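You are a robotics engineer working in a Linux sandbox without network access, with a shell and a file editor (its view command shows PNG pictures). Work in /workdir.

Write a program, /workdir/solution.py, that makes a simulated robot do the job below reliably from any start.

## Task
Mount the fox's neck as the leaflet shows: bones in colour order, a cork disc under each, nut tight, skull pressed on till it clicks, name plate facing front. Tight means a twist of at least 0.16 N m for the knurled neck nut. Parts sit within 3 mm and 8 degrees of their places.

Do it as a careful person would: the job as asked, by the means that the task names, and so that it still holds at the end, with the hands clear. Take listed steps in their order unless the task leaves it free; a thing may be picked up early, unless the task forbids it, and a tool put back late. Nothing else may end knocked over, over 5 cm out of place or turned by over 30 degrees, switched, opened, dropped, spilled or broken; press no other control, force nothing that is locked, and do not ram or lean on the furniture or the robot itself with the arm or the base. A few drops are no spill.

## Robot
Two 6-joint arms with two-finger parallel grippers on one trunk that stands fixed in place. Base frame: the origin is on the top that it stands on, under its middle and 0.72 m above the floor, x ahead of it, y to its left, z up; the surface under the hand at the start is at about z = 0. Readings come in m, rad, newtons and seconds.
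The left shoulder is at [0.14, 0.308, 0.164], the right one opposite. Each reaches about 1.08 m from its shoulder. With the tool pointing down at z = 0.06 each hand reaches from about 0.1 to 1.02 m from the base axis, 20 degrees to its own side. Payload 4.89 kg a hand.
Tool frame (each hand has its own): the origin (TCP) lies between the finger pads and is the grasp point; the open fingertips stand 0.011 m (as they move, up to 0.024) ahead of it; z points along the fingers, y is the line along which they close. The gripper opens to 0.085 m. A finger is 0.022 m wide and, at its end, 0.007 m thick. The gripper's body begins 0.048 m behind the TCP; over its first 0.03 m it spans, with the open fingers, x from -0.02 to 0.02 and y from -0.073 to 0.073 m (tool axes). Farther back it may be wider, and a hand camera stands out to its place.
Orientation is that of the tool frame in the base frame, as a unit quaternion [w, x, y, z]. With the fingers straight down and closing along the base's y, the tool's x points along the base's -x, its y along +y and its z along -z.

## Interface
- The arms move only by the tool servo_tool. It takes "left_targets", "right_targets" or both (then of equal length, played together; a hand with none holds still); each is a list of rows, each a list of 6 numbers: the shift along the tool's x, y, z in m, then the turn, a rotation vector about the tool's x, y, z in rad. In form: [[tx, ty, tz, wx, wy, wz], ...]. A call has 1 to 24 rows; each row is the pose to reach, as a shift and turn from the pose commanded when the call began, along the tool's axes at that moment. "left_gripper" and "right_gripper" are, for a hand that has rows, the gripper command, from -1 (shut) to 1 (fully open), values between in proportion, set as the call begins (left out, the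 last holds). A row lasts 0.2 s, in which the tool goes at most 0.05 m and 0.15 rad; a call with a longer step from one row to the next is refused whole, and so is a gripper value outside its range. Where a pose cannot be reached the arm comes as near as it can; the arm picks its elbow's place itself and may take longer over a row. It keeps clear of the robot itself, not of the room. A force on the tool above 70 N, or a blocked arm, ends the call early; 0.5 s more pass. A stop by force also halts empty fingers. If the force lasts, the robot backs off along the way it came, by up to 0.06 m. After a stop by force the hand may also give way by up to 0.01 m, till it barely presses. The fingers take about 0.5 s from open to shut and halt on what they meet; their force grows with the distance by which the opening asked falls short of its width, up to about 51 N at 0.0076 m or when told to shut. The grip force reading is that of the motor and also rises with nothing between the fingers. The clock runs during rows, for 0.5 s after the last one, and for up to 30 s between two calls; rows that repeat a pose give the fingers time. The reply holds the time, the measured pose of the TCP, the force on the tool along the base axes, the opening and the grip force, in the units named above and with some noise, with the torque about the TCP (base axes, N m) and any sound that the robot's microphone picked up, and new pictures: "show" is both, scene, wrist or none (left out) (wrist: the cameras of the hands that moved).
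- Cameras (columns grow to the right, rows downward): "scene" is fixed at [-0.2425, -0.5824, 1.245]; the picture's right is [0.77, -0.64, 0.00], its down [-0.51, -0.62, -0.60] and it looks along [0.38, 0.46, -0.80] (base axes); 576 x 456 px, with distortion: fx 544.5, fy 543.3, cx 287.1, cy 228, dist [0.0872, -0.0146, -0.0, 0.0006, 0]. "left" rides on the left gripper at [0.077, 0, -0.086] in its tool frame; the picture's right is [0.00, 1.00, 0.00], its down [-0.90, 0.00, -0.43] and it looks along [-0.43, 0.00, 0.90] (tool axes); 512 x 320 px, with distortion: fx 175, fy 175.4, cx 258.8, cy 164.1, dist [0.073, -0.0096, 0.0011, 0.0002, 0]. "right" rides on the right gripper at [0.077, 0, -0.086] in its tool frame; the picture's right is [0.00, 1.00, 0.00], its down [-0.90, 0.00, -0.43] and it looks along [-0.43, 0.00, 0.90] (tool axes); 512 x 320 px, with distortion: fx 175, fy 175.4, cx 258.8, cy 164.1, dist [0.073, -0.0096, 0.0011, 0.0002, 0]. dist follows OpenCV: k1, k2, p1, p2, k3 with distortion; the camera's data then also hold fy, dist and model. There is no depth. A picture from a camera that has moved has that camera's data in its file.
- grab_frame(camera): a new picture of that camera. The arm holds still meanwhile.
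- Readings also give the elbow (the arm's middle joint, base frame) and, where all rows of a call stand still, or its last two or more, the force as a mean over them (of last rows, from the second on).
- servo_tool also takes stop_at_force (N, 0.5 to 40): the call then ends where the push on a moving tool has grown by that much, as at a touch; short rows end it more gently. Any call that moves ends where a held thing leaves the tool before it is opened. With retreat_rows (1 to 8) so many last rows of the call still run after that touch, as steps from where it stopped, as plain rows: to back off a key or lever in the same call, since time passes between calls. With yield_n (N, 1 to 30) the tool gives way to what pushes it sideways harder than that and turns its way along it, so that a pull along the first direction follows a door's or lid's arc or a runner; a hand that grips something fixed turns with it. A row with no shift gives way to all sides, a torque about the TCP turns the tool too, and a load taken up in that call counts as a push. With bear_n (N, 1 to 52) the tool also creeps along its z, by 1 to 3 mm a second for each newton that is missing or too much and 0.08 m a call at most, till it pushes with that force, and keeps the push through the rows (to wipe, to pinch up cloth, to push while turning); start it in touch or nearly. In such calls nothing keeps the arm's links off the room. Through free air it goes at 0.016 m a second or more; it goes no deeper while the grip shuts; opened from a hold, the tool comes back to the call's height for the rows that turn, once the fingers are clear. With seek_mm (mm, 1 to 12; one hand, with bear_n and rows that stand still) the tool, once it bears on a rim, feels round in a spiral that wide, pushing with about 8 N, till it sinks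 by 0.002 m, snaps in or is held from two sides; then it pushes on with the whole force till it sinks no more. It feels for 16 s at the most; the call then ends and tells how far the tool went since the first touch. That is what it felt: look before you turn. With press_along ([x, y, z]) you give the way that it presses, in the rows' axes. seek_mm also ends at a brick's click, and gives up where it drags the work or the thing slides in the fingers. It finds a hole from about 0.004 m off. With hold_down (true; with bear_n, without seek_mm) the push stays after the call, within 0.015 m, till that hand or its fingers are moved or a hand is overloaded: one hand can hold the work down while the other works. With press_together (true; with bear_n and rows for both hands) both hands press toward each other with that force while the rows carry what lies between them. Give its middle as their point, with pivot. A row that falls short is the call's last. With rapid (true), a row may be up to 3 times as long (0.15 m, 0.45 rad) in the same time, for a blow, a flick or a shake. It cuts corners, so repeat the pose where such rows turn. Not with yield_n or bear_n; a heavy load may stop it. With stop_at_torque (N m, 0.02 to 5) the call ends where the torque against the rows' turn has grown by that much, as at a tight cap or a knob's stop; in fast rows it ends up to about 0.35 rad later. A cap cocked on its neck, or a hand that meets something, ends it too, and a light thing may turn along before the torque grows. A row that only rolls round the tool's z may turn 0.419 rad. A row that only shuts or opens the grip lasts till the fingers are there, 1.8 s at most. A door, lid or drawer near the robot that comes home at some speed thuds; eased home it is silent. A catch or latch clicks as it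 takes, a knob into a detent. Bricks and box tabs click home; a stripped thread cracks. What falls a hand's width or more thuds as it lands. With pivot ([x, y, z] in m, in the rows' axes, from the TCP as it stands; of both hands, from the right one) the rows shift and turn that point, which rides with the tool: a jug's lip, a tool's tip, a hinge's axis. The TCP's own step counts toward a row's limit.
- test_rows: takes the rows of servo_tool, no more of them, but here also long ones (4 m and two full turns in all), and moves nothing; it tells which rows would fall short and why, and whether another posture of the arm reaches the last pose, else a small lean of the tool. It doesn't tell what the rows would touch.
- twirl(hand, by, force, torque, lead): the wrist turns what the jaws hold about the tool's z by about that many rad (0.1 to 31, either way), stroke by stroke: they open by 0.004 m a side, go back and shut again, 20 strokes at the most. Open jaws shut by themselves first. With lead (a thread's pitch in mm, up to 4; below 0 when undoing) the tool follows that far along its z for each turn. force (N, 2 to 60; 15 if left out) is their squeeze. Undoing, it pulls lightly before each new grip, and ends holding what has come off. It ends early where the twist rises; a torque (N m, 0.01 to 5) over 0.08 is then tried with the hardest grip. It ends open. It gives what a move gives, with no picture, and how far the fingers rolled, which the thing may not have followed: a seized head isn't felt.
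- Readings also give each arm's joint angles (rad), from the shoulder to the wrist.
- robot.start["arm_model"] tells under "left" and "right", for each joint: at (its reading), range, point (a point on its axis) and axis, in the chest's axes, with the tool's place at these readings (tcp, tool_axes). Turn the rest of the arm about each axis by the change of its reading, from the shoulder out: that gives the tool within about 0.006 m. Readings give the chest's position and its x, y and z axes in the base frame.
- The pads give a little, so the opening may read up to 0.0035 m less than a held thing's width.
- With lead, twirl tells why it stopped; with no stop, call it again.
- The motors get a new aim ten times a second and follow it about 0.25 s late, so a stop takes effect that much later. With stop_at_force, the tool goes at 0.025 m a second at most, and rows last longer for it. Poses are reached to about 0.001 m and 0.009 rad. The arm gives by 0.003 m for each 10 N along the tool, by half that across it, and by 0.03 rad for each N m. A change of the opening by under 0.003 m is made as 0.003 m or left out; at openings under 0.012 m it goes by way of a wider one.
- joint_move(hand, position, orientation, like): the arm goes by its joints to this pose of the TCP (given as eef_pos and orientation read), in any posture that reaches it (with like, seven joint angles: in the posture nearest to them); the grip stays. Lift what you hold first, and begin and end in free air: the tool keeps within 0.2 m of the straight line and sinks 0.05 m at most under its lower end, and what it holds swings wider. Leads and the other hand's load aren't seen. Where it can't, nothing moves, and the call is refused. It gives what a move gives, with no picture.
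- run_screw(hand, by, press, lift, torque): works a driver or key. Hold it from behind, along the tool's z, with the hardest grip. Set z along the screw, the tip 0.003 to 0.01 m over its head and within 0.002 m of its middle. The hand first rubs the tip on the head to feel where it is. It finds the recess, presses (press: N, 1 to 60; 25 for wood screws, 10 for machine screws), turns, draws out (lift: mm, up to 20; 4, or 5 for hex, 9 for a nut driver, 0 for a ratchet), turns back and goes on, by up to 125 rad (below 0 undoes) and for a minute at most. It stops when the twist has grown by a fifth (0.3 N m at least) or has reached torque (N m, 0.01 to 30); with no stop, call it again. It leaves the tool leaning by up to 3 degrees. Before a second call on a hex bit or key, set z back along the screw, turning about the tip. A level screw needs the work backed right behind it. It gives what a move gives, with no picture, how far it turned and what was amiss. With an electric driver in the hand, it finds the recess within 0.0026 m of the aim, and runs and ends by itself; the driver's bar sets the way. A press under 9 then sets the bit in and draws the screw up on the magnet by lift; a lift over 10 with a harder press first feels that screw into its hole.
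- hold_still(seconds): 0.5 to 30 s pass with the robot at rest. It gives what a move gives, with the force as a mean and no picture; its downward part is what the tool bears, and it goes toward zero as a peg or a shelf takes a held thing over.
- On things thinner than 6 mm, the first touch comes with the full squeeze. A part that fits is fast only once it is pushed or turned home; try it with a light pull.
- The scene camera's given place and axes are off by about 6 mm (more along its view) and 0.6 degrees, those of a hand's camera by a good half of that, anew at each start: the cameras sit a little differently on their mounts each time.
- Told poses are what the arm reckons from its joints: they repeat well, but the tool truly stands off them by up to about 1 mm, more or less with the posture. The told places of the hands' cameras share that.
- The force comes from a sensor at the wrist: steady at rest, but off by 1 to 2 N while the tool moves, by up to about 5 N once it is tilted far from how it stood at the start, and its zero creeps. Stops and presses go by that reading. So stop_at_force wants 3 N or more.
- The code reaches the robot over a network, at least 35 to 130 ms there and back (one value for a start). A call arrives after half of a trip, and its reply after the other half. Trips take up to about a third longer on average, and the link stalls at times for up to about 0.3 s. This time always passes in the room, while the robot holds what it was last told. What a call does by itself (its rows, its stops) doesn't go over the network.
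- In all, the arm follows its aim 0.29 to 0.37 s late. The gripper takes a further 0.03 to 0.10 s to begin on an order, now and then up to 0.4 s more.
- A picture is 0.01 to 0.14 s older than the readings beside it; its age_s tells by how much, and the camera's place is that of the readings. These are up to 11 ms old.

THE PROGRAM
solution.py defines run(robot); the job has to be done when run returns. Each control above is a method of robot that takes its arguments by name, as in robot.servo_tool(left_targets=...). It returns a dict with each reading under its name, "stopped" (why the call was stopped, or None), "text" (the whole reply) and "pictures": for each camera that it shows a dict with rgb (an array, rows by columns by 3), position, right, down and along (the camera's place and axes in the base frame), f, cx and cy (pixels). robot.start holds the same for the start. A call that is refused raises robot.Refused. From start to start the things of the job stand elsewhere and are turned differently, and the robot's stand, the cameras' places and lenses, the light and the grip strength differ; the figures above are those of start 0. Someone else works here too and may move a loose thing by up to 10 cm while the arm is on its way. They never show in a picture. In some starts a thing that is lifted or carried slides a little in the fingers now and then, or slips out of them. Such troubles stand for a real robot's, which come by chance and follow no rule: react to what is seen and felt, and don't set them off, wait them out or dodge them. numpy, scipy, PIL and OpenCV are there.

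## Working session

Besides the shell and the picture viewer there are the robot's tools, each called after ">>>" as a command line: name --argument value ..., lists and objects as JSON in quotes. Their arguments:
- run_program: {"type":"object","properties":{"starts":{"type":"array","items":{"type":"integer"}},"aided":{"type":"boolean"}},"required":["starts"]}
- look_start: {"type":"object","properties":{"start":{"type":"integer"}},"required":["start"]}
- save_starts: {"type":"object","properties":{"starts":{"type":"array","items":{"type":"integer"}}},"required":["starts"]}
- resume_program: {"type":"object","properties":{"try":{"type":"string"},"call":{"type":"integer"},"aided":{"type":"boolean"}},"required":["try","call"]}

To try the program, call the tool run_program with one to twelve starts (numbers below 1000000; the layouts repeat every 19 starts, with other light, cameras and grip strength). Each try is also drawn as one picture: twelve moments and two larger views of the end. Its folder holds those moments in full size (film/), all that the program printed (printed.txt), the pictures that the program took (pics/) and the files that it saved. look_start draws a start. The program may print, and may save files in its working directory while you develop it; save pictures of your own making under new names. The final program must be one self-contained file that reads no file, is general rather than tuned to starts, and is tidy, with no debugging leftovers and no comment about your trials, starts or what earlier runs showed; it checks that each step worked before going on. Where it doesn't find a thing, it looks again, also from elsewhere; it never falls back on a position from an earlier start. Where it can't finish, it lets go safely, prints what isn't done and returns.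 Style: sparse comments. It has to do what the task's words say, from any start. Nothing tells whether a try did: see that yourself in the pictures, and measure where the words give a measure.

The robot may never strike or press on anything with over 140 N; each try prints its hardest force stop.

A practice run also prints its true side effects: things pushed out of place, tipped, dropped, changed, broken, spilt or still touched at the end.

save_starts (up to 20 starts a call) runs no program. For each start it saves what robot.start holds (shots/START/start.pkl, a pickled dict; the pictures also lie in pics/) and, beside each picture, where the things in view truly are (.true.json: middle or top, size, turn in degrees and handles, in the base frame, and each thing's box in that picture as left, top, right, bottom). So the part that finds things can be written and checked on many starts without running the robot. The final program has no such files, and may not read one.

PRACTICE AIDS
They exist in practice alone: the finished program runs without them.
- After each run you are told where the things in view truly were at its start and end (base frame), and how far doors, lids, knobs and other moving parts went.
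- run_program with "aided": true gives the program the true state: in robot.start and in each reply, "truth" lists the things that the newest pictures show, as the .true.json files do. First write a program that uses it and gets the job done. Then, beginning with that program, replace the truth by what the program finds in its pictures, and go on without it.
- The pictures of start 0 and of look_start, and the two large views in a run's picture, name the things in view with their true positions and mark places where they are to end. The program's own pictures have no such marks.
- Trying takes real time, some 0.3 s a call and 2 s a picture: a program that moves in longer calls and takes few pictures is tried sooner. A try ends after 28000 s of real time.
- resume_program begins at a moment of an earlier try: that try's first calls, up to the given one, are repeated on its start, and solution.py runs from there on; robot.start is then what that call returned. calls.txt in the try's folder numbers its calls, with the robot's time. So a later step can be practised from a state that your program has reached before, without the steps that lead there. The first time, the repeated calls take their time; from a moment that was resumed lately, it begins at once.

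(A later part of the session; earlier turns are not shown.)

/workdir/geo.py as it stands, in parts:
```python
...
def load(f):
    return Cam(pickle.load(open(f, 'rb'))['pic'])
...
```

>>> run_program --starts '[0,2,4,6,7,9,14]' --aided true

```text
start 0: the program ran to its end; ended at 219 s after 161 calls; force stops 0; side effects: none; picture: runs/012_start0/film.png
truly, at the start (base frame, m): slate plinth middle [0.29, 0.11, 0.126], turned -90.0 degrees; wooden collar middle [0.363, 0.394, 0.018], turned -58.0 degrees; cork disc middle [0.22, 0.275, 0.02], turned -90.0 degrees; purple neck bone middle [0.367, -0.401, 0.018], turned -90.0 degrees; cork disc middle [0.22, 0.335, 0.02], turned -90.0 degrees; blue neck bone middle [0.291, -0.308, 0.018], turned -90.0 degrees; teal neck bone middle [0.443, -0.305, 0.018], turned -90.0 degrees; cork disc middle [0.28, 0.275, 0.02], turned -90.0 degrees; green neck bone middle [0.215, -0.303, 0.018], turned -90.0 degrees; cork disc middle [0.28, 0.335, 0.02], turned -90.0 degrees; yellow neck bone middle [0.367, -0.302, 0.018], turned -90.0 degrees; cork disc middle [0.28, 0.395, 0.02], turned -90.0 degrees; orange neck bone middle [0.215, -0.389, 0.018], turned -90.0 degrees; cork disc middle [0.34, 0.275, 0.02], turned -90.0 degrees; red neck bone middle [0.215, -0.206, 0.018], turned -90.0 degrees; cork disc middle [0.34, 0.335, 0.02], turned -90.0 degrees
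truly, at the end (base frame, m): slate plinth middle [0.29, 0.11, 0.126], turned -90.0 degrees; wooden collar middle [0.363, 0.394, 0.018], turned -58.0 degrees; cork disc middle [0.22, 0.275, 0.02], turned -90.0 degrees; purple neck bone middle [0.367, -0.401, 0.018], turned -90.0 degrees; cork disc middle [0.22, 0.335, 0.02], turned -90.0 degrees; blue neck bone middle [0.291, -0.308, 0.018], turned -90.0 degrees; cork disc middle [0.22, 0.395, 0.02], turned -90.0 degrees; teal neck bone middle [0.443, -0.305, 0.018], turned -90.0 degrees; cork disc middle [0.28, 0.275, 0.02], turned -89.0 degrees; green neck bone middle [0.215, -0.303, 0.018], turned -90.0 degrees; cork disc middle [0.28, 0.335, 0.02], turned -90.0 degrees; yellow neck bone middle [0.367, -0.302, 0.018], turned -90.0 degrees; cork disc middle [0.28, 0.395, 0.02], turned -90.0 degrees; orange neck bone middle [0.215, -0.389, 0.018], turned -90.0 degrees; cork disc middle [0.34, 0.275, 0.02], turned -90.0 degrees; red neck bone middle [0.215, -0.206, 0.018], turned -90.0 degrees
8 0.1222 0.0542] [-1.5736  0.    ] F [0.  0.  0.7] w 0.0048 47.9
   settle [[0.5, 0.4, 0.4], [-0.5, -0.3, 0.1], [0.3, 0.4, 0.4], [-0.5, -0.4, -0.9], [0.4, 0.4, -0.1], [-0.4, -0.7, 0.0], [0.5, 0.4, 0.2], [0.5, 0.4, 0.1]]
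  96.5 l rel [0.246  0.1218 0.064 ] [-1.5651 -0.0028] F [0.4 0.  1.2] w 0.0048 48.3 stopped in row 7 (left hand): the force on the tool changed by as much as was asked; the commanded pose now lies on the row's line, as far along as th
  98.0 l grip 0.0200 [0.246  0.1218 0.0639] [-1.5651 -0.0028] F [ 0.1 -0.1  0.6] w 0.0199 0.0
  99.2 l rel [0.2456 0.1223 0.1141] [-1.5651 -0.0028] F [ 0.2  0.1 -0.5] w 0.0199 0.1
 111.8 r grip 0.0400 [ 0.3301 -0.0998  0.0602] [-0.0045  0.8673] F [ 1.5 -0.7  2. ] w 0.0397 0.0
 113.5 r grip 0.0850 [ 0.3301 -0.0998  0.0602] [-0.0045  0.8673] F [ 1.7 -1.1  2.2] w 0.0853 0.0
 172.5 r nut [ 0.4403 -0.0003  0.0355] [-1.0078  0.    ] F [ 0.8 -0.1  0.4] w 0.0451 0.1
 174.2 r grip 0.0000 [ 0.4403 -0.0003  0.0355] [-1.0078  0.001 ] F [ 1.  -0.3  0.4] w 0.0 37.3
 175.9 r grip 0.0450 [ 0.4402 -0.0003  0.0355] [-1.0078  0.    ] F [ 0.8 -0.4  0.5] w 0.0456 0.0
 192.8 l skull [0.4302 0.1411 0.0522] [-1.568  0.   ] F [0.2 0.5 0.5] w 0.0703 0.0
 194.3 l grip 0.0000 [0.4303 0.1409 0.0524] [-1.568 -0.   ] F [-0.2  0.6  0.4] w 0.042 50.8
   settle [[-0.6, -0.1, 0.1], [1.0, -0.3, 0.4], [-0.1, 0.5, -0.2], [-0.6, -0.4, -0.3], [0.4, 0.4, 0.5]]
 205.5 l rel [0.3005 0.081  0.2739] [-1.5765  0.0014] F [0.2 0.4 1.2] w 0.042 51.3 stopped in row 8 (left hand): the force on the tool changed by as much as was asked; the commanded pose now lies on the row's line, as far along as th
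 206.8 l rel [0.3006 0.0809 0.2738] [-1.5765  0.0014] F [-0.8  1.   7.7] w 0.042 50.2
 208.0 l rel [0.3007 0.081  0.2736] [-1.5765  0.0028] F [-1.7  1.7 15. ] w 0.042 50.8
 209.3 l rel [0.3008 0.0816 0.2731] [-1.5765  0.0042] F [-1.1  2.4 19.3] w 0.042 51.0
 210.5 l rel [0.3009 0.0817 0.2725] [-1.5765  0.0099] F [-2.2  6.8 26.8] w 0.042 50.5
 211.8 l rel [0.3008 0.0822 0.2719] [-1.5737  0.0113] F [-3.2  6.3 32.6] w 0.042 51.3 heard: snap
 213.0 l rel [0.3007 0.0816 0.269 ] [-1.5737  0.0113] F [-3.5  5.8 33.4] w 0.042 50.5
 214.3 l rel [0.3007 0.0813 0.2667] [-1.5737  0.0099] F [-3.4  6.  34. ] w 0.042 51.0
 215.5 l rel [0.301  0.0807 0.2635] [-1.5708  0.0099] F [-2.8  0.5 34.2] w 0.042 50.4
 217.8 l grip 0.0700 [0.3009 0.0806 0.2635] [-1.5708  0.0099] F [0.3 0.1 0.5] w 0.0699 0.0
 219.3 l rel [0.3006 0.0822 0.3094] [-1.5708 -0.0028] F [ 0.5  0.8 -0.1] w 0.0699 0.0

start 2: the program ran to its end; ended at 233 s after 158 calls; force stops 0; side effects: none; picture: runs/012_start2/film.png
truly, at the start (base frame, m): slate plinth middle [0.29, 0.11, 0.126], turned -90.0 degrees; wooden collar middle [0.433, 0.396, 0.018], turned -109.0 degrees; cork disc middle [0.22, 0.275, 0.02], turned -90.0 degrees; cork disc middle [0.22, 0.335, 0.02], turned -90.0 degrees; blue neck bone middle [0.291, -0.308, 0.018], turned -90.0 degrees; cork disc middle [0.22, 0.395, 0.02], turned -90.0 degrees; teal neck bone middle [0.443, -0.305, 0.018], turned -90.0 degrees; cork disc middle [0.28, 0.275, 0.02], turned -90.0 degrees; green neck bone middle [0.215, -0.303, 0.018], turned -90.0 degrees; cork disc middle [0.28, 0.335, 0.02], turned -90.0 degrees; yellow neck bone middle [0.367, -0.302, 0.018], turned -90.0 degrees; cork disc middle [0.28, 0.395, 0.02], turned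 -90.0 degrees; orange neck bone middle [0.215, -0.389, 0.018], turned -90.0 degrees; cork disc middle [0.34, 0.275, 0.02], turned -90.0 degrees; red neck bone middle [0.215, -0.206, 0.018], turned -90.0 degrees; cork disc middle [0.34, 0.335, 0.02], turned -90.0 degrees
truly, at the end (base frame, m): slate plinth middle [0.29, 0.11, 0.126], turned -90.0 degrees; wooden collar middle [0.433, 0.396, 0.018], turned -109.0 degrees; cork disc middle [0.22, 0.275, 0.02], turned -90.0 degrees; purple neck bone middle [0.358, -0.38, 0.018], turned -102.0 degrees; cork disc middle [0.22, 0.335, 0.02], turned -90.0 degrees; blue neck bone middle [0.291, -0.308, 0.018], turned -90.0 degrees; cork disc middle [0.22, 0.395, 0.02], turned -90.0 degrees; teal neck bone middle [0.443, -0.305, 0.018], turned -90.0 degrees; cork disc middle [0.28, 0.275, 0.02], turned -89.0 degrees; green neck bone middle [0.215, -0.303, 0.018], turned -90.0 degrees; cork disc middle [0.28, 0.335, 0.02], turned -90.0 degrees; yellow neck bone middle [0.367, -0.302, 0.018], turned -90.0 degrees; cork disc middle [0.28, 0.395, 0.02], turned -90.0 degrees; orange neck bone middle [0.215, -0.389, 0.018], turned -90.0 degrees; cork disc middle [0.34, 0.275, 0.02], turned -90.0 degrees; red neck bone middle [0.215, -0.206, 0.018], turned -90.0 degrees
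0.3, -0.1], [0.5, 0.4, -0.2], [-0.3, -0.2, -0.2]]
 101.5 l rel [0.2456 0.1217 0.0644] [-1.5736 -0.0042] F [ 0.9 -0.7  1.7] w 0.0048 39.9 stopped in row 8 (left hand): the force on the tool changed by as much as was asked; the commanded pose now lies on the row's line, as far along as th
 103.2 l grip 0.0200 [0.2456 0.1217 0.0644] [-1.5736 -0.0042] F [ 0.6 -0.4  1.3] w 0.0198 0.0
 104.6 l rel [0.2457 0.1216 0.1143] [-1.5637  0.0028] F [-0.1 -0.3 -0.6] w 0.0198 0.1
 117.7 r grip 0.0400 [ 0.3295 -0.0998  0.0605] [0.     0.8691] F [ 0.6 -1.7  0. ] w 0.0406 0.0
 119.4 r grip 0.0850 [ 0.3295 -0.0998  0.0604] [0.     0.8691] F [ 0.5 -1.2  0.1] w 0.0851 0.2
 183.2 r STOP nut [0.4397 0.     0.042 ] [-1.0006  0.0035] F [-0.2 -0.2  1. ] w 0.0454 0.1 stopped in row 10 (right hand): the force on the tool changed by as much as was asked; the commanded pose now lies on the row's line, as far along as 
 184.8 r grip 0.0000 [0.4406 0.0004 0.0456] [-0.9988  0.0053] F [-0.5 -0.8  9.1] w 0.0 34.2
 187.1 r grip 0.0450 [0.4405 0.0005 0.0455] [-0.9988  0.0026] F [-0.4 -0.2  0. ] w 0.0448 0.1
 204.7 l skull [0.4298 0.1411 0.0516] [-1.5708 -0.0014] F [-0.4 -0.9  1.2] w 0.0701 0.0
 206.7 l grip 0.0000 [0.4297 0.1411 0.0519] [-1.5708  0.0028] F [-0.5 -1.   0.5] w 0.0419 42.8
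 208.2 l STOP None [0.4293 0.1414 0.1786] [-1.5694 -0.    ] F [-0.7 -0.7 -0.6] w 0.0 35.1 stopped in row 5 (left hand): the held thing left the tool; the commanded pose is now the measured one
   settle [[-0.9, 0.2, 0.4], [0.9, 0.2, 0.2], [0.0, -0.6, -0.8], [-0.5, 0.6, 0.2], [-0.2, -0.4, 0.5]]
 217.6 l rel [0.3001 0.0803 0.2705] [-1.5708  0.    ] F [ 0.3 -0.8  1. ] w 0.0 34.2
 218.9 l rel [0.2998 0.0806 0.2673] [-1.5708  0.    ] F [ 0.2 -0.9  0.6] w 0.0 34.7
 220.3 l rel [0.2998 0.0804 0.266 ] [-1.5708  0.    ] F [-0.6 -0.3  4.6] w 0.0 33.1
 221.7 l rel [0.2998 0.0804 0.2659] [-1.5708  0.    ] F [-1.8  0.9 13.1] w 0.0 32.6
 223.0 l rel [0.2998 0.0804 0.2659] [-1.5708 -0.0014] F [-2.9  1.8 20.6] w 0.0 33.4
 224.4 l rel [0.2998 0.0804 0.2659] [-1.5708 -0.0028] F [-4.4  3.  28. ] w 0.0 33.0
 225.8 l rel [0.2998 0.0804 0.2659] [-1.5708 -0.0028] F [-5.   3.8 32.9] w 0.0 32.8
 227.1 l rel [0.2998 0.0804 0.2659] [-1.5708  0.    ] F [-6.   4.5 40.6] w 0.0 32.8
 228.5 l rel [0.2999 0.0803 0.2658] [-1.5708  0.    ] F [-7.4  5.6 47.9] w 0.0 32.7
 231.2 l grip 0.0700 [0.2999 0.0803 0.2658] [-1.5708  0.    ] F [-0.3 -0.8  0.8] w 0.0704 0.0
 232.8 l rel [0.3004 0.0807 0.3063] [-1.5708  0.0071] F [-0.3 -1.1 -0.5] w 0.0704 0.0

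start 4: the program ran to its end; ended at 217 s after 151 calls; force stops 0; side effects: none; picture: runs/012_start4/film.png
truly, at the start (base frame, m): slate plinth middle [0.29, 0.11, 0.126], turned -90.0 degrees; wooden collar middle [0.366, 0.412, 0.018], turned -31.0 degrees; purple neck bone middle [0.395, -0.391, 0.018], turned 12.0 degrees; cork disc middle [0.22, 0.335, 0.02], turned -90.0 degrees; blue neck bone middle [0.291, -0.308, 0.018], turned -90.0 degrees; cork disc middle [0.22, 0.395, 0.02], turned -90.0 degrees; teal neck bone middle [0.443, -0.305, 0.018], turned -90.0 degrees; cork disc middle [0.28, 0.275, 0.02], turned -90.0 degrees; green neck bone middle [0.215, -0.303, 0.018], turned -90.0 degrees; cork disc middle [0.28, 0.335, 0.02], turned -90.0 degrees; yellow neck bone middle [0.365, -0.279, 0.018], turned 14.0 degrees; cork disc middle [0.28, 0.395, 0.02], turned -90.0 degrees; orange neck bone middle [0.215, -0.389, 0.018], turned -90.0 degrees; cork disc middle [0.34, 0.275, 0.02], turned -90.0 degrees; red neck bone middle [0.215, -0.206, 0.018], turned -90.0 degrees; cork disc middle [0.34, 0.335, 0.02], turned -90.0 degrees
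truly, at the end (base frame, m): slate plinth middle [0.29, 0.11, 0.126], turned -90.0 degrees; wooden collar middle [0.366, 0.412, 0.018], turned -31.0 degrees; cork disc middle [0.22, 0.275, 0.02], turned -90.0 degrees; purple neck bone middle [0.395, -0.391, 0.018], turned 12.0 degrees; cork disc middle [0.22, 0.335, 0.02], turned -90.0 degrees; blue neck bone middle [0.291, -0.308, 0.018], turned -90.0 degrees; teal neck bone middle [0.443, -0.305, 0.018], turned -90.0 degrees; cork disc middle [0.281, 0.275, 0.02], turned -89.0 degrees; green neck bone middle [0.215, -0.303, 0.018], turned -90.0 degrees; yellow neck bone middle [0.365, -0.279, 0.018], turned 14.0 degrees; orange neck bone middle [0.215, -0.389, 0.018], turned -90.0 degrees; cork disc middle [0.34, 0.275, 0.02], turned -90.0 degrees; red neck bone middle [0.215, -0.206, 0.018], turned -90.0 degrees; pink neck bone middle [0.291, -0.386, 0.018], turned -90.0 degrees; fox name plate middle [0.246, 0.11, 0.039], turned -90.0 degrees; knurled neck nut middle [0.409, -0.025, 0.016], turned 86.0 degrees
04 0.0
  84.7 l grip 0.0000 [0.1917 0.1218 0.0545] [-1.5793  0.0043] F [ 0.1 -0.1  0.8] w 0.0048 51.5
   settle [[0.0, 0.0, -0.2]]
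  92.5 l rel [0.2457 0.1223 0.0645] [-1.568  -0.0014] F [ 0.1 -0.4  1.1] w 0.0048 50.6 stopped in row 7 (left hand): the force on the tool changed by as much as was asked; the commanded pose now lies on the row's line, as far along as th
  94.2 l grip 0.0200 [0.2457 0.1223 0.0644] [-1.568  -0.0014] F [ 0.  -0.5  0.5] w 0.02 0.1
  95.5 l rel [0.2456 0.122  0.1144] [-1.568  -0.0014] F [-0.6 -0.2  0. ] w 0.02 0.1
 108.4 r grip 0.0400 [ 0.3297 -0.1     0.0599] [0.0019 0.871 ] F [ 1.2  0.6 -0.6] w 0.04 0.0
 110.3 r grip 0.0850 [ 0.3297 -0.1     0.0599] [0.0019 0.871 ] F [ 1.   0.4 -0.7] w 0.0852 0.0
 172.1 r STOP nut [0.4404 0.     0.0442] [-1.006  -0.0025] F [-0.1  0.7  1.2] w 0.0452 0.1 stopped in row 9 (right hand): the force on the tool changed by as much as was asked; the commanded pose now lies on the row's line, as far along as t
 173.8 r grip 0.0000 [0.4404 0.0005 0.0442] [-1.006  -0.0025] F [-0.2  0.5 -0.3] w 0.0 42.9
 175.4 r grip 0.0450 [0.4404 0.     0.0443] [-1.006  -0.0025] F [-0.5 -0.3  0.4] w 0.0452 0.0
 192.6 l skull [0.4298 0.1407 0.0512] [-1.5694  0.    ] F [ 0.1 -0.6  0.9] w 0.0704 0.1
 194.3 l grip 0.0000 [0.4297 0.1406 0.0515] [-1.5694 -0.0014] F [-0.2 -0.3  0.8] w 0.042 54.0
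   settle [[0.6, -0.7, -1.2], [-0.2, -0.1, 0.8]]
 202.5 l rel [0.3002 0.0806 0.2731] [-1.568 -0.   ] F [-0.6  0.   1.2] w 0.042 54.3 stopped in row 8 (left hand): the force on the tool changed by as much as was asked; the commanded pose now lies on the row's line, as far along as th
 203.8 l rel [0.3    0.0812 0.2728] [-1.568  -0.0014] F [-1.5 -1.2  7.8] w 0.042 53.7
 205.2 l rel [0.3001 0.0809 0.2727] [-1.568   0.0014] F [-1.7  0.6 13.1] w 0.042 54.0
 206.4 l rel [0.3003 0.0815 0.2721] [-1.5694  0.0042] F [-3.3  3.2 20.6] w 0.042 54.1
 207.8 l rel [0.2998 0.0825 0.2706] [-1.568   0.0085] F [-3.3  5.7 23.8] w 0.042 53.7 heard: snap
 209.1 l rel [0.2999 0.0824 0.2706] [-1.568   0.0085] F [-5.8  7.7 31.3] w 0.042 53.5
 210.4 l rel [0.2998 0.0818 0.268 ] [-1.568   0.0056] F [-6.   1.9 33.4] w 0.042 53.4
 211.7 l rel [0.2998 0.0816 0.2655] [-1.568   0.0071] F [-5.1  1.6 33.7] w 0.042 53.6
 213.0 l rel [0.2999 0.0812 0.262 ] [-1.568   0.0071] F [-5.7  2.2 32.9] w 0.042 52.5
 215.4 l grip 0.0700 [0.2998 0.0811 0.262 ] [-1.568   0.0085] F [-0.2 -0.2  0.4] w 0.07 0.1
 216.9 l rel [0.3012 0.0818 0.3092] [-1.568   0.0071] F [0.2 0.  0.2] w 0.07 0.2

start 6: the program ran to its end; ended at 225 s after 152 calls; force stops 0; side effects: none; picture: runs/012_start6/film.png
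truly, at the start (base frame, m): slate plinth middle [0.29, 0.11, 0.126], turned -90.0 degrees; wooden collar middle [0.415, 0.084, 0.018], turned 4.0 degrees; cork disc middle [0.22, 0.275, 0.02], turned -90.0 degrees; purple neck bone middle [0.367, -0.401, 0.018], turned -90.0 degrees; cork disc middle [0.22, 0.335, 0.02], turned -90.0 degrees; blue neck bone middle [0.31, -0.293, 0.018], turned -93.0 degrees; cork disc middle [0.22, 0.395, 0.02], turned -90.0 degrees; teal neck bone middle [0.443, -0.305, 0.018], turned -90.0 degrees; cork disc middle [0.28, 0.275, 0.02], turned -90.0 degrees; green neck bone middle [0.215, -0.303, 0.018], turned -90.0 degrees; cork disc middle [0.28, 0.335, 0.02], turned -90.0 degrees; yellow neck bone middle [0.367, -0.302, 0.018], turned -90.0 degrees; cork disc middle [0.28, 0.395, 0.02], turned -90.0 degrees; orange neck bone middle [0.215, -0.389, 0.018], turned -90.0 degrees; cork disc middle [0.34, 0.275, 0.02], turned -90.0 degrees; red neck bone middle [0.215, -0.206, 0.018], turned -90.0 degrees
truly, at the end (base frame, m): slate plinth middle [0.29, 0.11, 0.126], turned -90.0 degrees; wooden collar middle [0.415, 0.084, 0.018], turned 4.0 degrees; cork disc middle [0.22, 0.275, 0.02], turned -90.0 degrees; purple neck bone middle [0.367, -0.401, 0.018], turned -90.0 degrees; cork disc middle [0.22, 0.335, 0.02], turned -90.0 degrees; blue neck bone middle [0.31, -0.293, 0.018], turned -93.0 degrees; cork disc middle [0.22, 0.395, 0.02], turned -90.0 degrees; teal neck bone middle [0.443, -0.305, 0.018], turned -90.0 degrees; cork disc middle [0.28, 0.276, 0.02], turned -89.0 degrees; green neck bone middle [0.215, -0.303, 0.018], turned -90.0 degrees; cork disc middle [0.28, 0.335, 0.02], turned -90.0 degrees; yellow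 neck bone middle [0.367, -0.302, 0.018], turned -90.0 degrees; cork disc middle [0.28, 0.395, 0.02], turned -90.0 degrees; orange neck bone middle [0.215, -0.389, 0.018], turned -90.0 degrees; cork disc middle [0.34, 0.275, 0.02], turned -90.0 degrees; red neck bone middle [0.215, -0.206, 0.018], turned -90.0 degrees
 l at [0.1917 0.1216 0.0535] [-1.5651  0.0014] F [-0.5  0.4  0.4] w 0.0305 0.0
  83.4 l grip 0.0000 [0.1916 0.1216 0.0535] [-1.5651  0.0014] F [0.  0.6 0.2] w 0.0049 46.7
   settle [[0.7, 0.4, 0.2], [-0.5, 0.2, 0.4], [0.6, -0.7, -0.7], [-0.7, 0.1, 0.4], [0.4, 0.3, 0.3], [-0.1, 0.2, -0.4]]
  97.6 l rel [0.2459 0.1219 0.0636] [-1.5736  0.0028] F [-0.1  0.7  1.3] w 0.0049 46.8 stopped in row 7 (left hand): the force on the tool changed by as much as was asked; the commanded pose now lies on the row's line, as far along as th
  99.3 l grip 0.0200 [0.2459 0.1219 0.0635] [-1.5765  0.0028] F [-0.2  0.8  0.7] w 0.02 0.0
 100.7 l rel [0.2459 0.1218 0.1133] [-1.5765  0.0028] F [0.  1.  0.3] w 0.02 0.0
 113.9 r grip 0.0400 [ 0.3295 -0.1003  0.0597] [-0.0028  0.8691] F [ 0.7 -1.7 -1.8] w 0.0408 0.0
 115.8 r grip 0.0850 [ 0.3295 -0.1003  0.0597] [-0.0028  0.8691] F [ 0.7 -1.8 -1.7] w 0.0853 0.2
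 179.8 r nut [0.4405 0.0002 0.0356] [-1.0016 -0.0037] F [ 0.1 -0.3 -0.5] w 0.0451 0.1
 181.4 r grip 0.0000 [0.4403 0.0002 0.0356] [-1.0016  0.0018] F [ 0.6  0.2 -0.4] w 0.0248 49.6
 183.2 r grip 0.0450 [0.4403 0.0002 0.0356] [-0.9989  0.0018] F [ 0.6  0.3 -0.3] w 0.0448 0.2
 200.8 l skull [0.4304 0.1416 0.0522] [-1.5736 -0.0014] F [0.1 0.9 0.2] w 0.0699 0.0
 202.6 l grip 0.0000 [0.4303 0.1415 0.0524] [-1.5736 -0.0014] F [-0.2  0.8  0.4] w 0.0421 49.9
   settle [[-0.1, 0.2, -1.1]]
 209.8 l rel [0.3    0.0808 0.2741] [-1.5736  0.    ] F [-0.2  1.1  1.1] w 0.0421 49.8 stopped in row 8 (left hand): the force on the tool changed by as much as was asked; the commanded pose now lies on the row's line, as far along as th
 211.1 l rel [0.3    0.0807 0.274 ] [-1.5736 -0.0028] F [-0.9  1.6  8.3] w 0.0421 49.8
 212.5 l rel [0.3    0.0807 0.2739] [-1.5736  0.    ] F [-1.8  2.4 13.3] w 0.0421 49.1
 213.9 l rel [0.3    0.0808 0.2738] [-1.5736  0.    ] F [-2.7  3.5 20.7] w 0.0421 49.9
 215.3 l rel [0.3001 0.0812 0.2734] [-1.5736  0.0014] F [-4.4  4.8 28.1] w 0.0421 50.0
 216.7 l rel [0.3003 0.0819 0.2724] [-1.5736  0.0028] F [-4.9  7.2 33.7] w 0.0421 50.0
 218.0 l rel [0.2996 0.0824 0.2715] [-1.5722  0.0071] F [-7.3  7.8 38.4] w 0.0421 49.8 heard: snap
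 219.4 l rel [0.3    0.0815 0.2666] [-1.5723  0.0071] F [-5.3  4.7 34.1] w 0.0421 49.4
 220.8 l rel [0.3001 0.0811 0.264 ] [-1.5737  0.0057] F [-5.5  3.6 33. ] w 0.0421 49.4
 223.4 l grip 0.0700 [0.3001 0.081  0.264 ] [-1.5737  0.0057] F [0.1 0.7 0. ] w 0.0699 0.0
 224.9 l rel [0.3006 0.0814 0.3099] [-1.5722  0.0057] F [0.1 0.7 0.4] w 0.0699 0.1

start 7: the program ran to its end; ended at 226 s after 155 calls; force stops 0; side effects: none; picture: runs/012_start7/film.png
truly, at the start (base frame, m): slate plinth middle [0.29, 0.11, 0.126], turned -90.0 degrees; wooden collar middle [0.393, 0.328, 0.018], turned 103.0 degrees; cork disc middle [0.22, 0.275, 0.02], turned -90.0 degrees; purple neck bone middle [0.367, -0.401, 0.018], turned -90.0 degrees; cork disc middle [0.22, 0.335, 0.02], turned -90.0 degrees; blue neck bone middle [0.291, -0.308, 0.018], turned -90.0 degrees; cork disc middle [0.22, 0.395, 0.02], turned -90.0 degrees; teal neck bone middle [0.443, -0.305, 0.018], turned -90.0 degrees; cork disc middle [0.28, 0.275, 0.02], turned -90.0 degrees; green neck bone middle [0.215, -0.303, 0.018], turned -90.0 degrees; cork disc middle [0.28, 0.335, 0.02], turned -90.0 degrees; yellow neck bone middle [0.367, -0.302, 0.018], turned -90.0 degrees; cork disc middle [0.28, 0.395, 0.02], turned -90.0 degrees; orange neck bone middle [0.215, -0.389, 0.018], turned -90.0 degrees; cork disc middle [0.34, 0.275, 0.02], turned -90.0 degrees; cork disc middle [0.34, 0.335, 0.02], turned -90.0 degrees
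truly, at the end (base frame, m): slate plinth middle [0.29, 0.11, 0.126], turned -90.0 degrees; wooden collar middle [0.393, 0.328, 0.018], turned 103.0 degrees; cork disc middle [0.22, 0.275, 0.02], turned -90.0 degrees; purple neck bone middle [0.367, -0.401, 0.018], turned -90.0 degrees; blue neck bone middle [0.291, -0.308, 0.018], turned -90.0 degrees; teal neck bone middle [0.443, -0.305, 0.018], turned -90.0 degrees; cork disc middle [0.279, 0.275, 0.02], turned -89.0 degrees; green neck bone middle [0.215, -0.303, 0.018], turned -90.0 degrees; yellow neck bone middle [0.367, -0.302, 0.018], turned -90.0 degrees; orange neck bone middle [0.215, -0.389, 0.018], turned -90.0 degrees; cork disc middle [0.34, 0.275, 0.02], turned -90.0 degrees; red neck bone middle [0.215, -0.206, 0.018], turned -90.0 degrees; pink neck bone middle [0.291, -0.386, 0.018], turned -90.0 degrees; fox name plate middle [0.246, 0.11, 0.039], turned -90.0 degrees; knurled neck nut middle [0.44, 0.0, 0.016], turned -91.0 degrees; vixen skull middle [0.417, 0.191, 0.035], turned -67.0 degrees
 0.2 -0.1  0.9] w 0.0048 42.9
   settle [[0.8, 0.5, 0.3], [0.0, -0.3, 0.4]]
  94.8 l rel [0.2458 0.122  0.0647] [-1.5708  0.0028] F [ 1.3 -0.1  1.1] w 0.0048 42.8 stopped in row 7 (left hand): the force on the tool changed by as much as was asked; the commanded pose now lies on the row's line, as far along as th
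  96.4 l grip 0.0200 [0.2458 0.122  0.0646] [-1.5708  0.0028] F [0.7 0.4 0.7] w 0.0199 0.0
  97.8 l rel [0.2458 0.1223 0.1146] [-1.5708  0.    ] F [0.1 0.2 0. ] w 0.0199 0.0
 111.0 r grip 0.0400 [ 0.3293 -0.1     0.06  ] [0.001  0.8691] F [0.  0.  1.1] w 0.0408 0.1
 112.9 r grip 0.0850 [ 0.3293 -0.1     0.06  ] [0.001  0.8691] F [-0.1 -0.2  1. ] w 0.0847 0.1
 176.4 r nut [0.4405 0.0004 0.0359] [-0.9971  0.0018] F [-0.4  0.3 -0.4] w 0.0449 0.0
 177.9 r grip 0.0000 [0.4404 0.0004 0.036 ] [-0.9971  0.0018] F [-0.6  0.2 -0.1] w 0.0247 45.7
 179.8 r grip 0.0450 [0.4404 0.0004 0.036 ] [-0.9971  0.0018] F [-0.1  0.3 -0.3] w 0.0449 0.0
 197.0 l STOP skull [0.4288 0.1403 0.0632] [-1.5708  0.    ] F [ 0.5 -0.4  0.1] w 0.0701 0.3 stopped in row 8 (left hand): the force on the tool changed by as much as was asked; the commanded pose now lies on the row's line, as far along as th
 199.1 l grip 0.0000 [0.4308 0.1375 0.0784] [-1.5708  0.0042] F [-9.7 -6.9 45.7] w 0.0036 25.4
 200.5 l STOP None [0.4296 0.1421 0.1637] [-1.5694 -0.0014] F [0.4 0.6 0.2] w 0.0 0.0 stopped in row 4 (left hand): the held thing left the tool; the commanded pose is now the measured one
   settle [[-0.1, -0.3, 0.5], [0.1, -0.4, -0.8], [0.5, 0.6, 0.3], [-0.8, 0.2, 0.3], [0.0, -0.2, 0.2]]
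 209.8 l rel [0.3004 0.0808 0.2694] [-1.568  0.   ] F [0.4 0.2 0.8] w 0.0 0.0
 211.2 l rel [0.3005 0.0808 0.2667] [-1.568  0.   ] F [0.4 0.  0.6] w 0.0 0.1
 213.2 l rel [0.3003 0.0809 0.2656] [-1.568   0.0057] F [-0.4  0.5  5.8] w 0.0 35.7
 214.6 l rel [0.3003 0.0809 0.2655] [-1.568   0.0042] F [-1.6  1.8 13.2] w 0.0 36.0
 216.0 l rel [0.3003 0.0809 0.2655] [-1.568   0.0028] F [-2.5  3.1 21. ] w 0.0 36.3
 217.3 l rel [0.3003 0.0809 0.2655] [-1.568   0.0014] F [-3.8  4.  28.4] w 0.0 35.8
 218.7 l rel [0.3003 0.0809 0.2655] [-1.568   0.0014] F [-5.   4.9 35.8] w 0.0 35.9
 220.1 l rel [0.3003 0.0809 0.2654] [-1.568   0.0014] F [-6.   5.9 43.1] w 0.0 35.7
 221.4 l rel [0.3003 0.0809 0.2654] [-1.568 -0.   ] F [-7.3  7.  50.2] w 0.0 35.8
 224.1 l grip 0.0700 [0.3003 0.081  0.2654] [-1.568 -0.   ] F [ 0.5 -0.2  0.8] w 0.0701 0.0
 225.7 l rel [0.301  0.0807 0.3061] [-1.568   0.0057] F [ 0.4  0.3 -0.3] w 0.0701 0.0

start 9: the program ran to its end; ended at 228 s after 156 calls; force stops 0; side effects: none; picture: runs/012_start9/film.png
truly, at the start (base frame, m): slate plinth middle [0.29, 0.11, 0.126], turned -90.0 degrees; wooden collar middle [0.395, 0.298, 0.018], turned -26.0 degrees; cork disc middle [0.22, 0.275, 0.02], turned -90.0 degrees; purple neck bone middle [0.367, -0.401, 0.018], turned -90.0 degrees; cork disc middle [0.22, 0.335, 0.02], turned -90.0 degrees; blue neck bone middle [0.291, -0.308, 0.018], turned -90.0 degrees; cork disc middle [0.22, 0.395, 0.02], turned -90.0 degrees; teal neck bone middle [0.443, -0.305, 0.018], turned -90.0 degrees; cork disc middle [0.28, 0.275, 0.02], turned -90.0 degrees; green neck bone middle [0.215, -0.303, 0.018], turned -90.0 degrees; cork disc middle [0.28, 0.335, 0.02], turned -90.0 degrees; yellow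 neck bone middle [0.367, -0.302, 0.018], turned -90.0 degrees; cork disc middle [0.28, 0.395, 0.02], turned -90.0 degrees; orange neck bone middle [0.215, -0.389, 0.018], turned -90.0 degrees; cork disc middle [0.34, 0.275, 0.02], turned -90.0 degrees; red neck bone middle [0.215, -0.206, 0.018], turned -90.0 degrees
truly, at the end (base frame, m): slate plinth middle [0.29, 0.11, 0.126], turned -90.0 degrees; wooden collar middle [0.395, 0.298, 0.018], turned -26.0 degrees; cork disc middle [0.22, 0.275, 0.02], turned -90.0 degrees; purple neck bone middle [0.367, -0.401, 0.018], turned -90.0 degrees; cork disc middle [0.22, 0.335, 0.02], turned -90.0 degrees; blue neck bone middle [0.291, -0.308, 0.018], turned -90.0 degrees; cork disc middle [0.22, 0.395, 0.02], turned -90.0 degrees; teal neck bone middle [0.443, -0.305, 0.018], turned -90.0 degrees; cork disc middle [0.281, 0.275, 0.02], turned -88.0 degrees; green neck bone middle [0.215, -0.303, 0.018], turned -90.0 degrees; cork disc middle [0.28, 0.335, 0.02], turned -90.0 degrees; yellow neck bone middle [0.367, -0.302, 0.018], turned -90.0 degrees; cork disc middle [0.28, 0.395, 0.02], turned -90.0 degrees; orange neck bone middle [0.215, -0.389, 0.018], turned -90.0 degrees; cork disc middle [0.34, 0.275, 0.02], turned -90.0 degrees; red neck bone middle [0.215, -0.206, 0.018], turned -90.0 degrees
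0.2464 0.1231 0.064 ] [-1.5652 -0.0085] F [-0.1 -0.5  0.7] w 0.0048 41.1 the left tool went since the first touch: [0.0002, 0.0014, 0.0001] stopped in row 3 (left hand): it sank and bears again, or is held from two sides; the commanded pose is now the measured one
['the left tool went since the first touch: [0.0002, 0.0014, 0.0001]', 'stopped in row 3 (left hand): it sank and bears again, or is held from two sides; the commanded pose is now the measured one']
 102.0 l grip 0.0200 [0.2464 0.1231 0.064 ] [-1.5652 -0.0085] F [ 0.6  0.1 -0.1] w 0.0199 0.0
 103.5 l rel [0.2457 0.1233 0.1142] [-1.5652 -0.0085] F [0.7 0.4 0.2] w 0.0199 0.1
 116.3 r grip 0.0400 [ 0.3299 -0.1001  0.0598] [0.0008 0.8736] F [ 2.3  2.6 -0.2] w 0.04 0.0
 117.9 r grip 0.0850 [ 0.3299 -0.1001  0.0598] [0.0008 0.8736] F [ 2.4  2.6 -0.1] w 0.0852 0.2
 179.7 r nut [ 0.4399 -0.0001  0.0361] [-0.9961  0.0037] F [-0.5  0.2  0.5] w 0.0451 0.0
 181.2 r grip 0.0000 [ 0.44   -0.0001  0.0362] [-0.9989  0.0037] F [-0.6 -0.2  0.1] w 0.0 33.9
 183.0 r grip 0.0450 [ 0.4399 -0.0001  0.0362] [-0.9971  0.0037] F [-0.5 -0.1  0.3] w 0.0449 0.0
 200.4 l skull [0.4302 0.141  0.0519] [-1.568   0.0028] F [0.5 0.5 0. ] w 0.0703 0.0
 202.0 l grip 0.0000 [0.4301 0.141  0.0522] [-1.5736 -0.0014] F [0.5 0.2 0. ] w 0.042 43.5
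   settle [[0.0, 0.4, -0.5], [1.1, 0.1, 0.2], [-0.5, -0.3, -0.1], [-0.3, -0.4, -0.3], [0.2, 0.5, 0.6]]
 213.6 l rel [0.3002 0.0812 0.2736] [-1.5736 -0.0014] F [0.3 0.  0.9] w 0.042 43.7 stopped in row 8 (left hand): the force on the tool changed by as much as was asked; the commanded pose now lies on the row's line, as far along as th
 214.9 l rel [0.3003 0.0812 0.2735] [-1.5736 -0.0014] F [-0.3  0.6  7.7] w 0.042 44.2
 216.3 l rel [0.3005 0.0809 0.2734] [-1.5736 -0.0014] F [-1.7  1.8 15.1] w 0.042 43.8
 217.6 l rel [0.3005 0.0809 0.2732] [-1.5736  0.    ] F [-2.5  2.6 20.1] w 0.042 43.7
 218.9 l rel [0.3006 0.0816 0.2724] [-1.5722  0.0014] F [-3.6  5.6 26.8] w 0.042 43.2
 220.3 l rel [0.3002 0.0819 0.2719] [-1.5722  0.0028] F [-3.3  6.8 33.2] w 0.042 43.9 heard: snap
 221.6 l rel [0.3001 0.0813 0.2691] [-1.5736  0.0014] F [-3.1  5.4 33.7] w 0.042 43.5
 222.9 l rel [0.3002 0.081  0.2659] [-1.5708  0.0014] F [-4.9  3.1 33.9] w 0.042 43.3
 224.3 l rel [0.3002 0.0809 0.2635] [-1.5708  0.0014] F [-4.8  3.5 34.1] w 0.042 43.5
 226.7 l grip 0.0700 [0.3001 0.0807 0.2635] [-1.5708  0.0028] F [0.5 0.8 0.5] w 0.0703 0.0
 228.3 l rel [0.3005 0.0814 0.3095] [-1.5708 -0.0042] F [ 0.6  0.4 -0.4] w 0.0703 0.0

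start 14: the program ran to its end; ended at 227 s after 161 calls; force stops 0; side effects: none; picture: runs/012_start14/film.png
truly, at the start (base frame, m): slate plinth middle [0.29, 0.11, 0.126], turned -90.0 degrees; wooden collar middle [0.366, 0.418, 0.018], turned 175.0 degrees; cork disc middle [0.22, 0.275, 0.02], turned -90.0 degrees; purple neck bone middle [0.367, -0.401, 0.018], turned -90.0 degrees; blue neck bone middle [0.291, -0.308, 0.018], turned -90.0 degrees; teal neck bone middle [0.468, -0.294, 0.018], turned 53.0 degrees; cork disc middle [0.28, 0.275, 0.02], turned -90.0 degrees; green neck bone middle [0.215, -0.303, 0.018], turned -90.0 degrees; cork disc middle [0.28, 0.335, 0.02], turned -90.0 degrees; yellow neck bone middle [0.363, -0.298, 0.018], turned 107.0 degrees; cork disc middle [0.28, 0.395, 0.02], turned -90.0 degrees; orange neck bone middle [0.215, -0.389, 0.018], turned -90.0 degrees; cork disc middle [0.34, 0.275, 0.02], turned -90.0 degrees; red neck bone middle [0.215, -0.206, 0.018], turned -90.0 degrees; cork disc middle [0.34, 0.335, 0.02], turned -90.0 degrees; pink neck bone middle [0.291, -0.386, 0.018], turned -90.0 degrees
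truly, at the end (base frame, m): slate plinth middle [0.29, 0.11, 0.126], turned -90.0 degrees; wooden collar middle [0.366, 0.418, 0.018], turned 175.0 degrees; cork disc middle [0.22, 0.275, 0.02], turned -90.0 degrees; purple neck bone middle [0.367, -0.401, 0.018], turned -90.0 degrees; blue neck bone middle [0.291, -0.308, 0.018], turned -90.0 degrees; teal neck bone middle [0.468, -0.294, 0.018], turned 53.0 degrees; cork disc middle [0.281, 0.275, 0.02], turned -88.0 degrees; green neck bone middle [0.215, -0.303, 0.018], turned -90.0 degrees; yellow neck bone middle [0.363, -0.298, 0.018], turned 107.0 degrees; orange neck bone middle [0.215, -0.389, 0.018], turned -90.0 degrees; cork disc middle [0.34, 0.275, 0.02], turned -90.0 degrees; red neck bone middle [0.215, -0.206, 0.018], turned -90.0 degrees; cork disc middle [0.34, 0.335, 0.02], turned -90.0 degrees; pink neck bone middle [0.291, -0.386, 0.018], turned -90.0 degrees; fox name plate middle [0.247, 0.109, 0.039], turned -90.0 degrees; knurled neck nut middle [0.44, 0.0, 0.016], turned -91.0 degrees
1 0.1219 0.0543] [-1.568 -0.   ] F [-0.6 -0.2  0.5] w 0.0048 44.4
   settle [[0.2, 1.0, 0.2], [0.5, -0.6, -0.2], [-0.5, -0.2, -0.1], [0.0, 0.7, 0.9], [-0.6, -0.1, -0.2], [0.5, -0.6, -0.3], [-0.2, 0.8, -0.2], [0.5, -0.5, 0.5]]
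  99.7 l rel [0.2463 0.1216 0.0643] [-1.568  -0.0057] F [ 0.  -0.5  0.4] w 0.0048 44.5 stopped in row 8 (left hand): the force on the tool changed by as much as was asked; the commanded pose now lies on the row's line, as far along as th
 101.3 l grip 0.0200 [0.2463 0.1216 0.0643] [-1.568  -0.0057] F [-0.2 -0.3 -0.3] w 0.0199 0.0
 102.6 l rel [0.2461 0.1219 0.1142] [-1.568  -0.0057] F [-0.1  0.3 -0.4] w 0.0199 0.1
 115.4 r grip 0.0400 [ 0.3298 -0.1     0.0599] [0.0008 0.8647] F [ 1.5 -0.1  0. ] w 0.04 0.0
 117.0 r grip 0.0850 [ 0.3298 -0.1     0.0599] [0.0008 0.8647] F [ 1.3 -0.3 -0.1] w 0.0852 0.0
 178.8 r nut [0.4396 0.0006 0.0367] [-0.9988  0.0026] F [0.2 0.5 0.7] w 0.0451 0.2
 180.3 r grip 0.0000 [0.4395 0.0004 0.0368] [-0.9988  0.0026] F [0.5 0.1 0.7] w 0.0248 47.3
 182.0 r grip 0.0450 [0.4394 0.0004 0.0367] [-0.9988  0.0026] F [0.  0.3 0.7] w 0.0449 0.0
 199.3 l skull [0.4296 0.1414 0.0521] [-1.5694 -0.0014] F [-0.8 -0.9 -0.2] w 0.0703 0.0
 200.9 l grip 0.0000 [0.4295 0.1413 0.0524] [-1.5694  0.    ] F [-0.8 -0.3  0. ] w 0.042 47.4
   settle [[0.3, -0.2, -1.7], [0.6, 0.1, 0.4], [-1.0, -0.8, 0.0], [0.5, -0.2, -0.4], [-0.4, 0.5, 0.4]]
 212.5 l rel [0.2998 0.0808 0.274 ] [-1.5779 -0.0042] F [-0.4  0.1  1. ] w 0.042 47.6 stopped in row 8 (left hand): the force on the tool changed by as much as was asked; the commanded pose now lies on the row's line, as far along as th
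 213.8 l rel [0.2999 0.0807 0.2739] [-1.5779 -0.0057] F [-0.9  0.3  7.9] w 0.042 48.1
 215.1 l rel [0.3    0.0809 0.2737] [-1.5779 -0.0071] F [ 0.2 -0.5 12.2] w 0.042 47.5
 216.4 l rel [0.3002 0.0817 0.2732] [-1.5779 -0.0042] F [-2.6  3.1 20.4] w 0.042 47.7
 217.7 l rel [0.2999 0.0818 0.2723] [-1.5779 -0.0028] F [-4.   2.7 25.5] w 0.042 47.6 heard: snap
 219.0 l rel [0.2999 0.0817 0.2722] [-1.5779  0.    ] F [-5.4  3.7 32.6] w 0.042 48.2
 220.3 l rel [0.3002 0.0811 0.2697] [-1.5779  0.    ] F [-5.8  3.2 33.5] w 0.042 47.8
 221.6 l rel [0.3002 0.0811 0.2666] [-1.5779  0.0014] F [-5.5  3.1 33.6] w 0.042 47.7
 222.9 l rel [0.3002 0.0809 0.2636] [-1.5779  0.0014] F [-5.7  3.3 34.1] w 0.042 47.4
 225.3 l grip 0.0700 [0.3002 0.0807 0.2637] [-1.5779  0.0028] F [-0.4  0.2  0.8] w 0.0703 0.0
 226.8 l rel [0.3005 0.0817 0.3105] [-1.5764 -0.0056] F [-0.8  0.   0.2] w 0.0703 0.1
```

```bash
cd /workdir; python - <<'E'
import cv2,pickle,numpy as np,glob
def L(f): return pickle.load(open(f,'rb'))['pic']['rgb'][::-1,::-1,::-1]
ims=[]
for s in (0,2,4,6,7,9,14):
    im=L(f'runs/012_start{s}/l_survey2.pkl')[115:315,50:512].copy(); cv2.putText(im,str(s),(5,20),0,0.7,(0,255,255),2); ims.append(im)
for s,n in [(2,'l_skull_over'),(7,'l_skull_pre'),(7,'l_skull_over'),(0,'l_skull_over'),(0,'l_skull_on')]:
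    im=L(f'runs/012_start{s}/{n}.pkl')[50:250,25:487].copy(); cv2.putText(im,f'{s} {n}',(5,20),0,0.7,(0,255,255),2); ims.append(im)
im=np.vstack([np.hstack(ims[i:i+3]) for i in range(0,12,3)])
cv2.imwrite('v/b.png',cv2.resize(im,None,fx=1.35,fy=1.35,interpolation=cv2.INTER_CUBIC))
E
grep -c . runs/012_start2/printed.txt; grep -E 'left the tool|thud' runs/012*/printed.txt | cut -c1-150
```

```text
31
runs/012_start2/printed.txt: 208.2 l STOP None [0.4293 0.1414 0.1786] [-1.5694 -0.    ] F [-0.7 -0.7 -0.6] w 0.0 35.1 stopped in row 5 (left hand): th
runs/012_start7/printed.txt: 200.5 l STOP None [0.4296 0.1421 0.1637] [-1.5694 -0.0014] F [0.4 0.6 0.2] w 0.0 0.0 stopped in row 4 (left hand): the he
```

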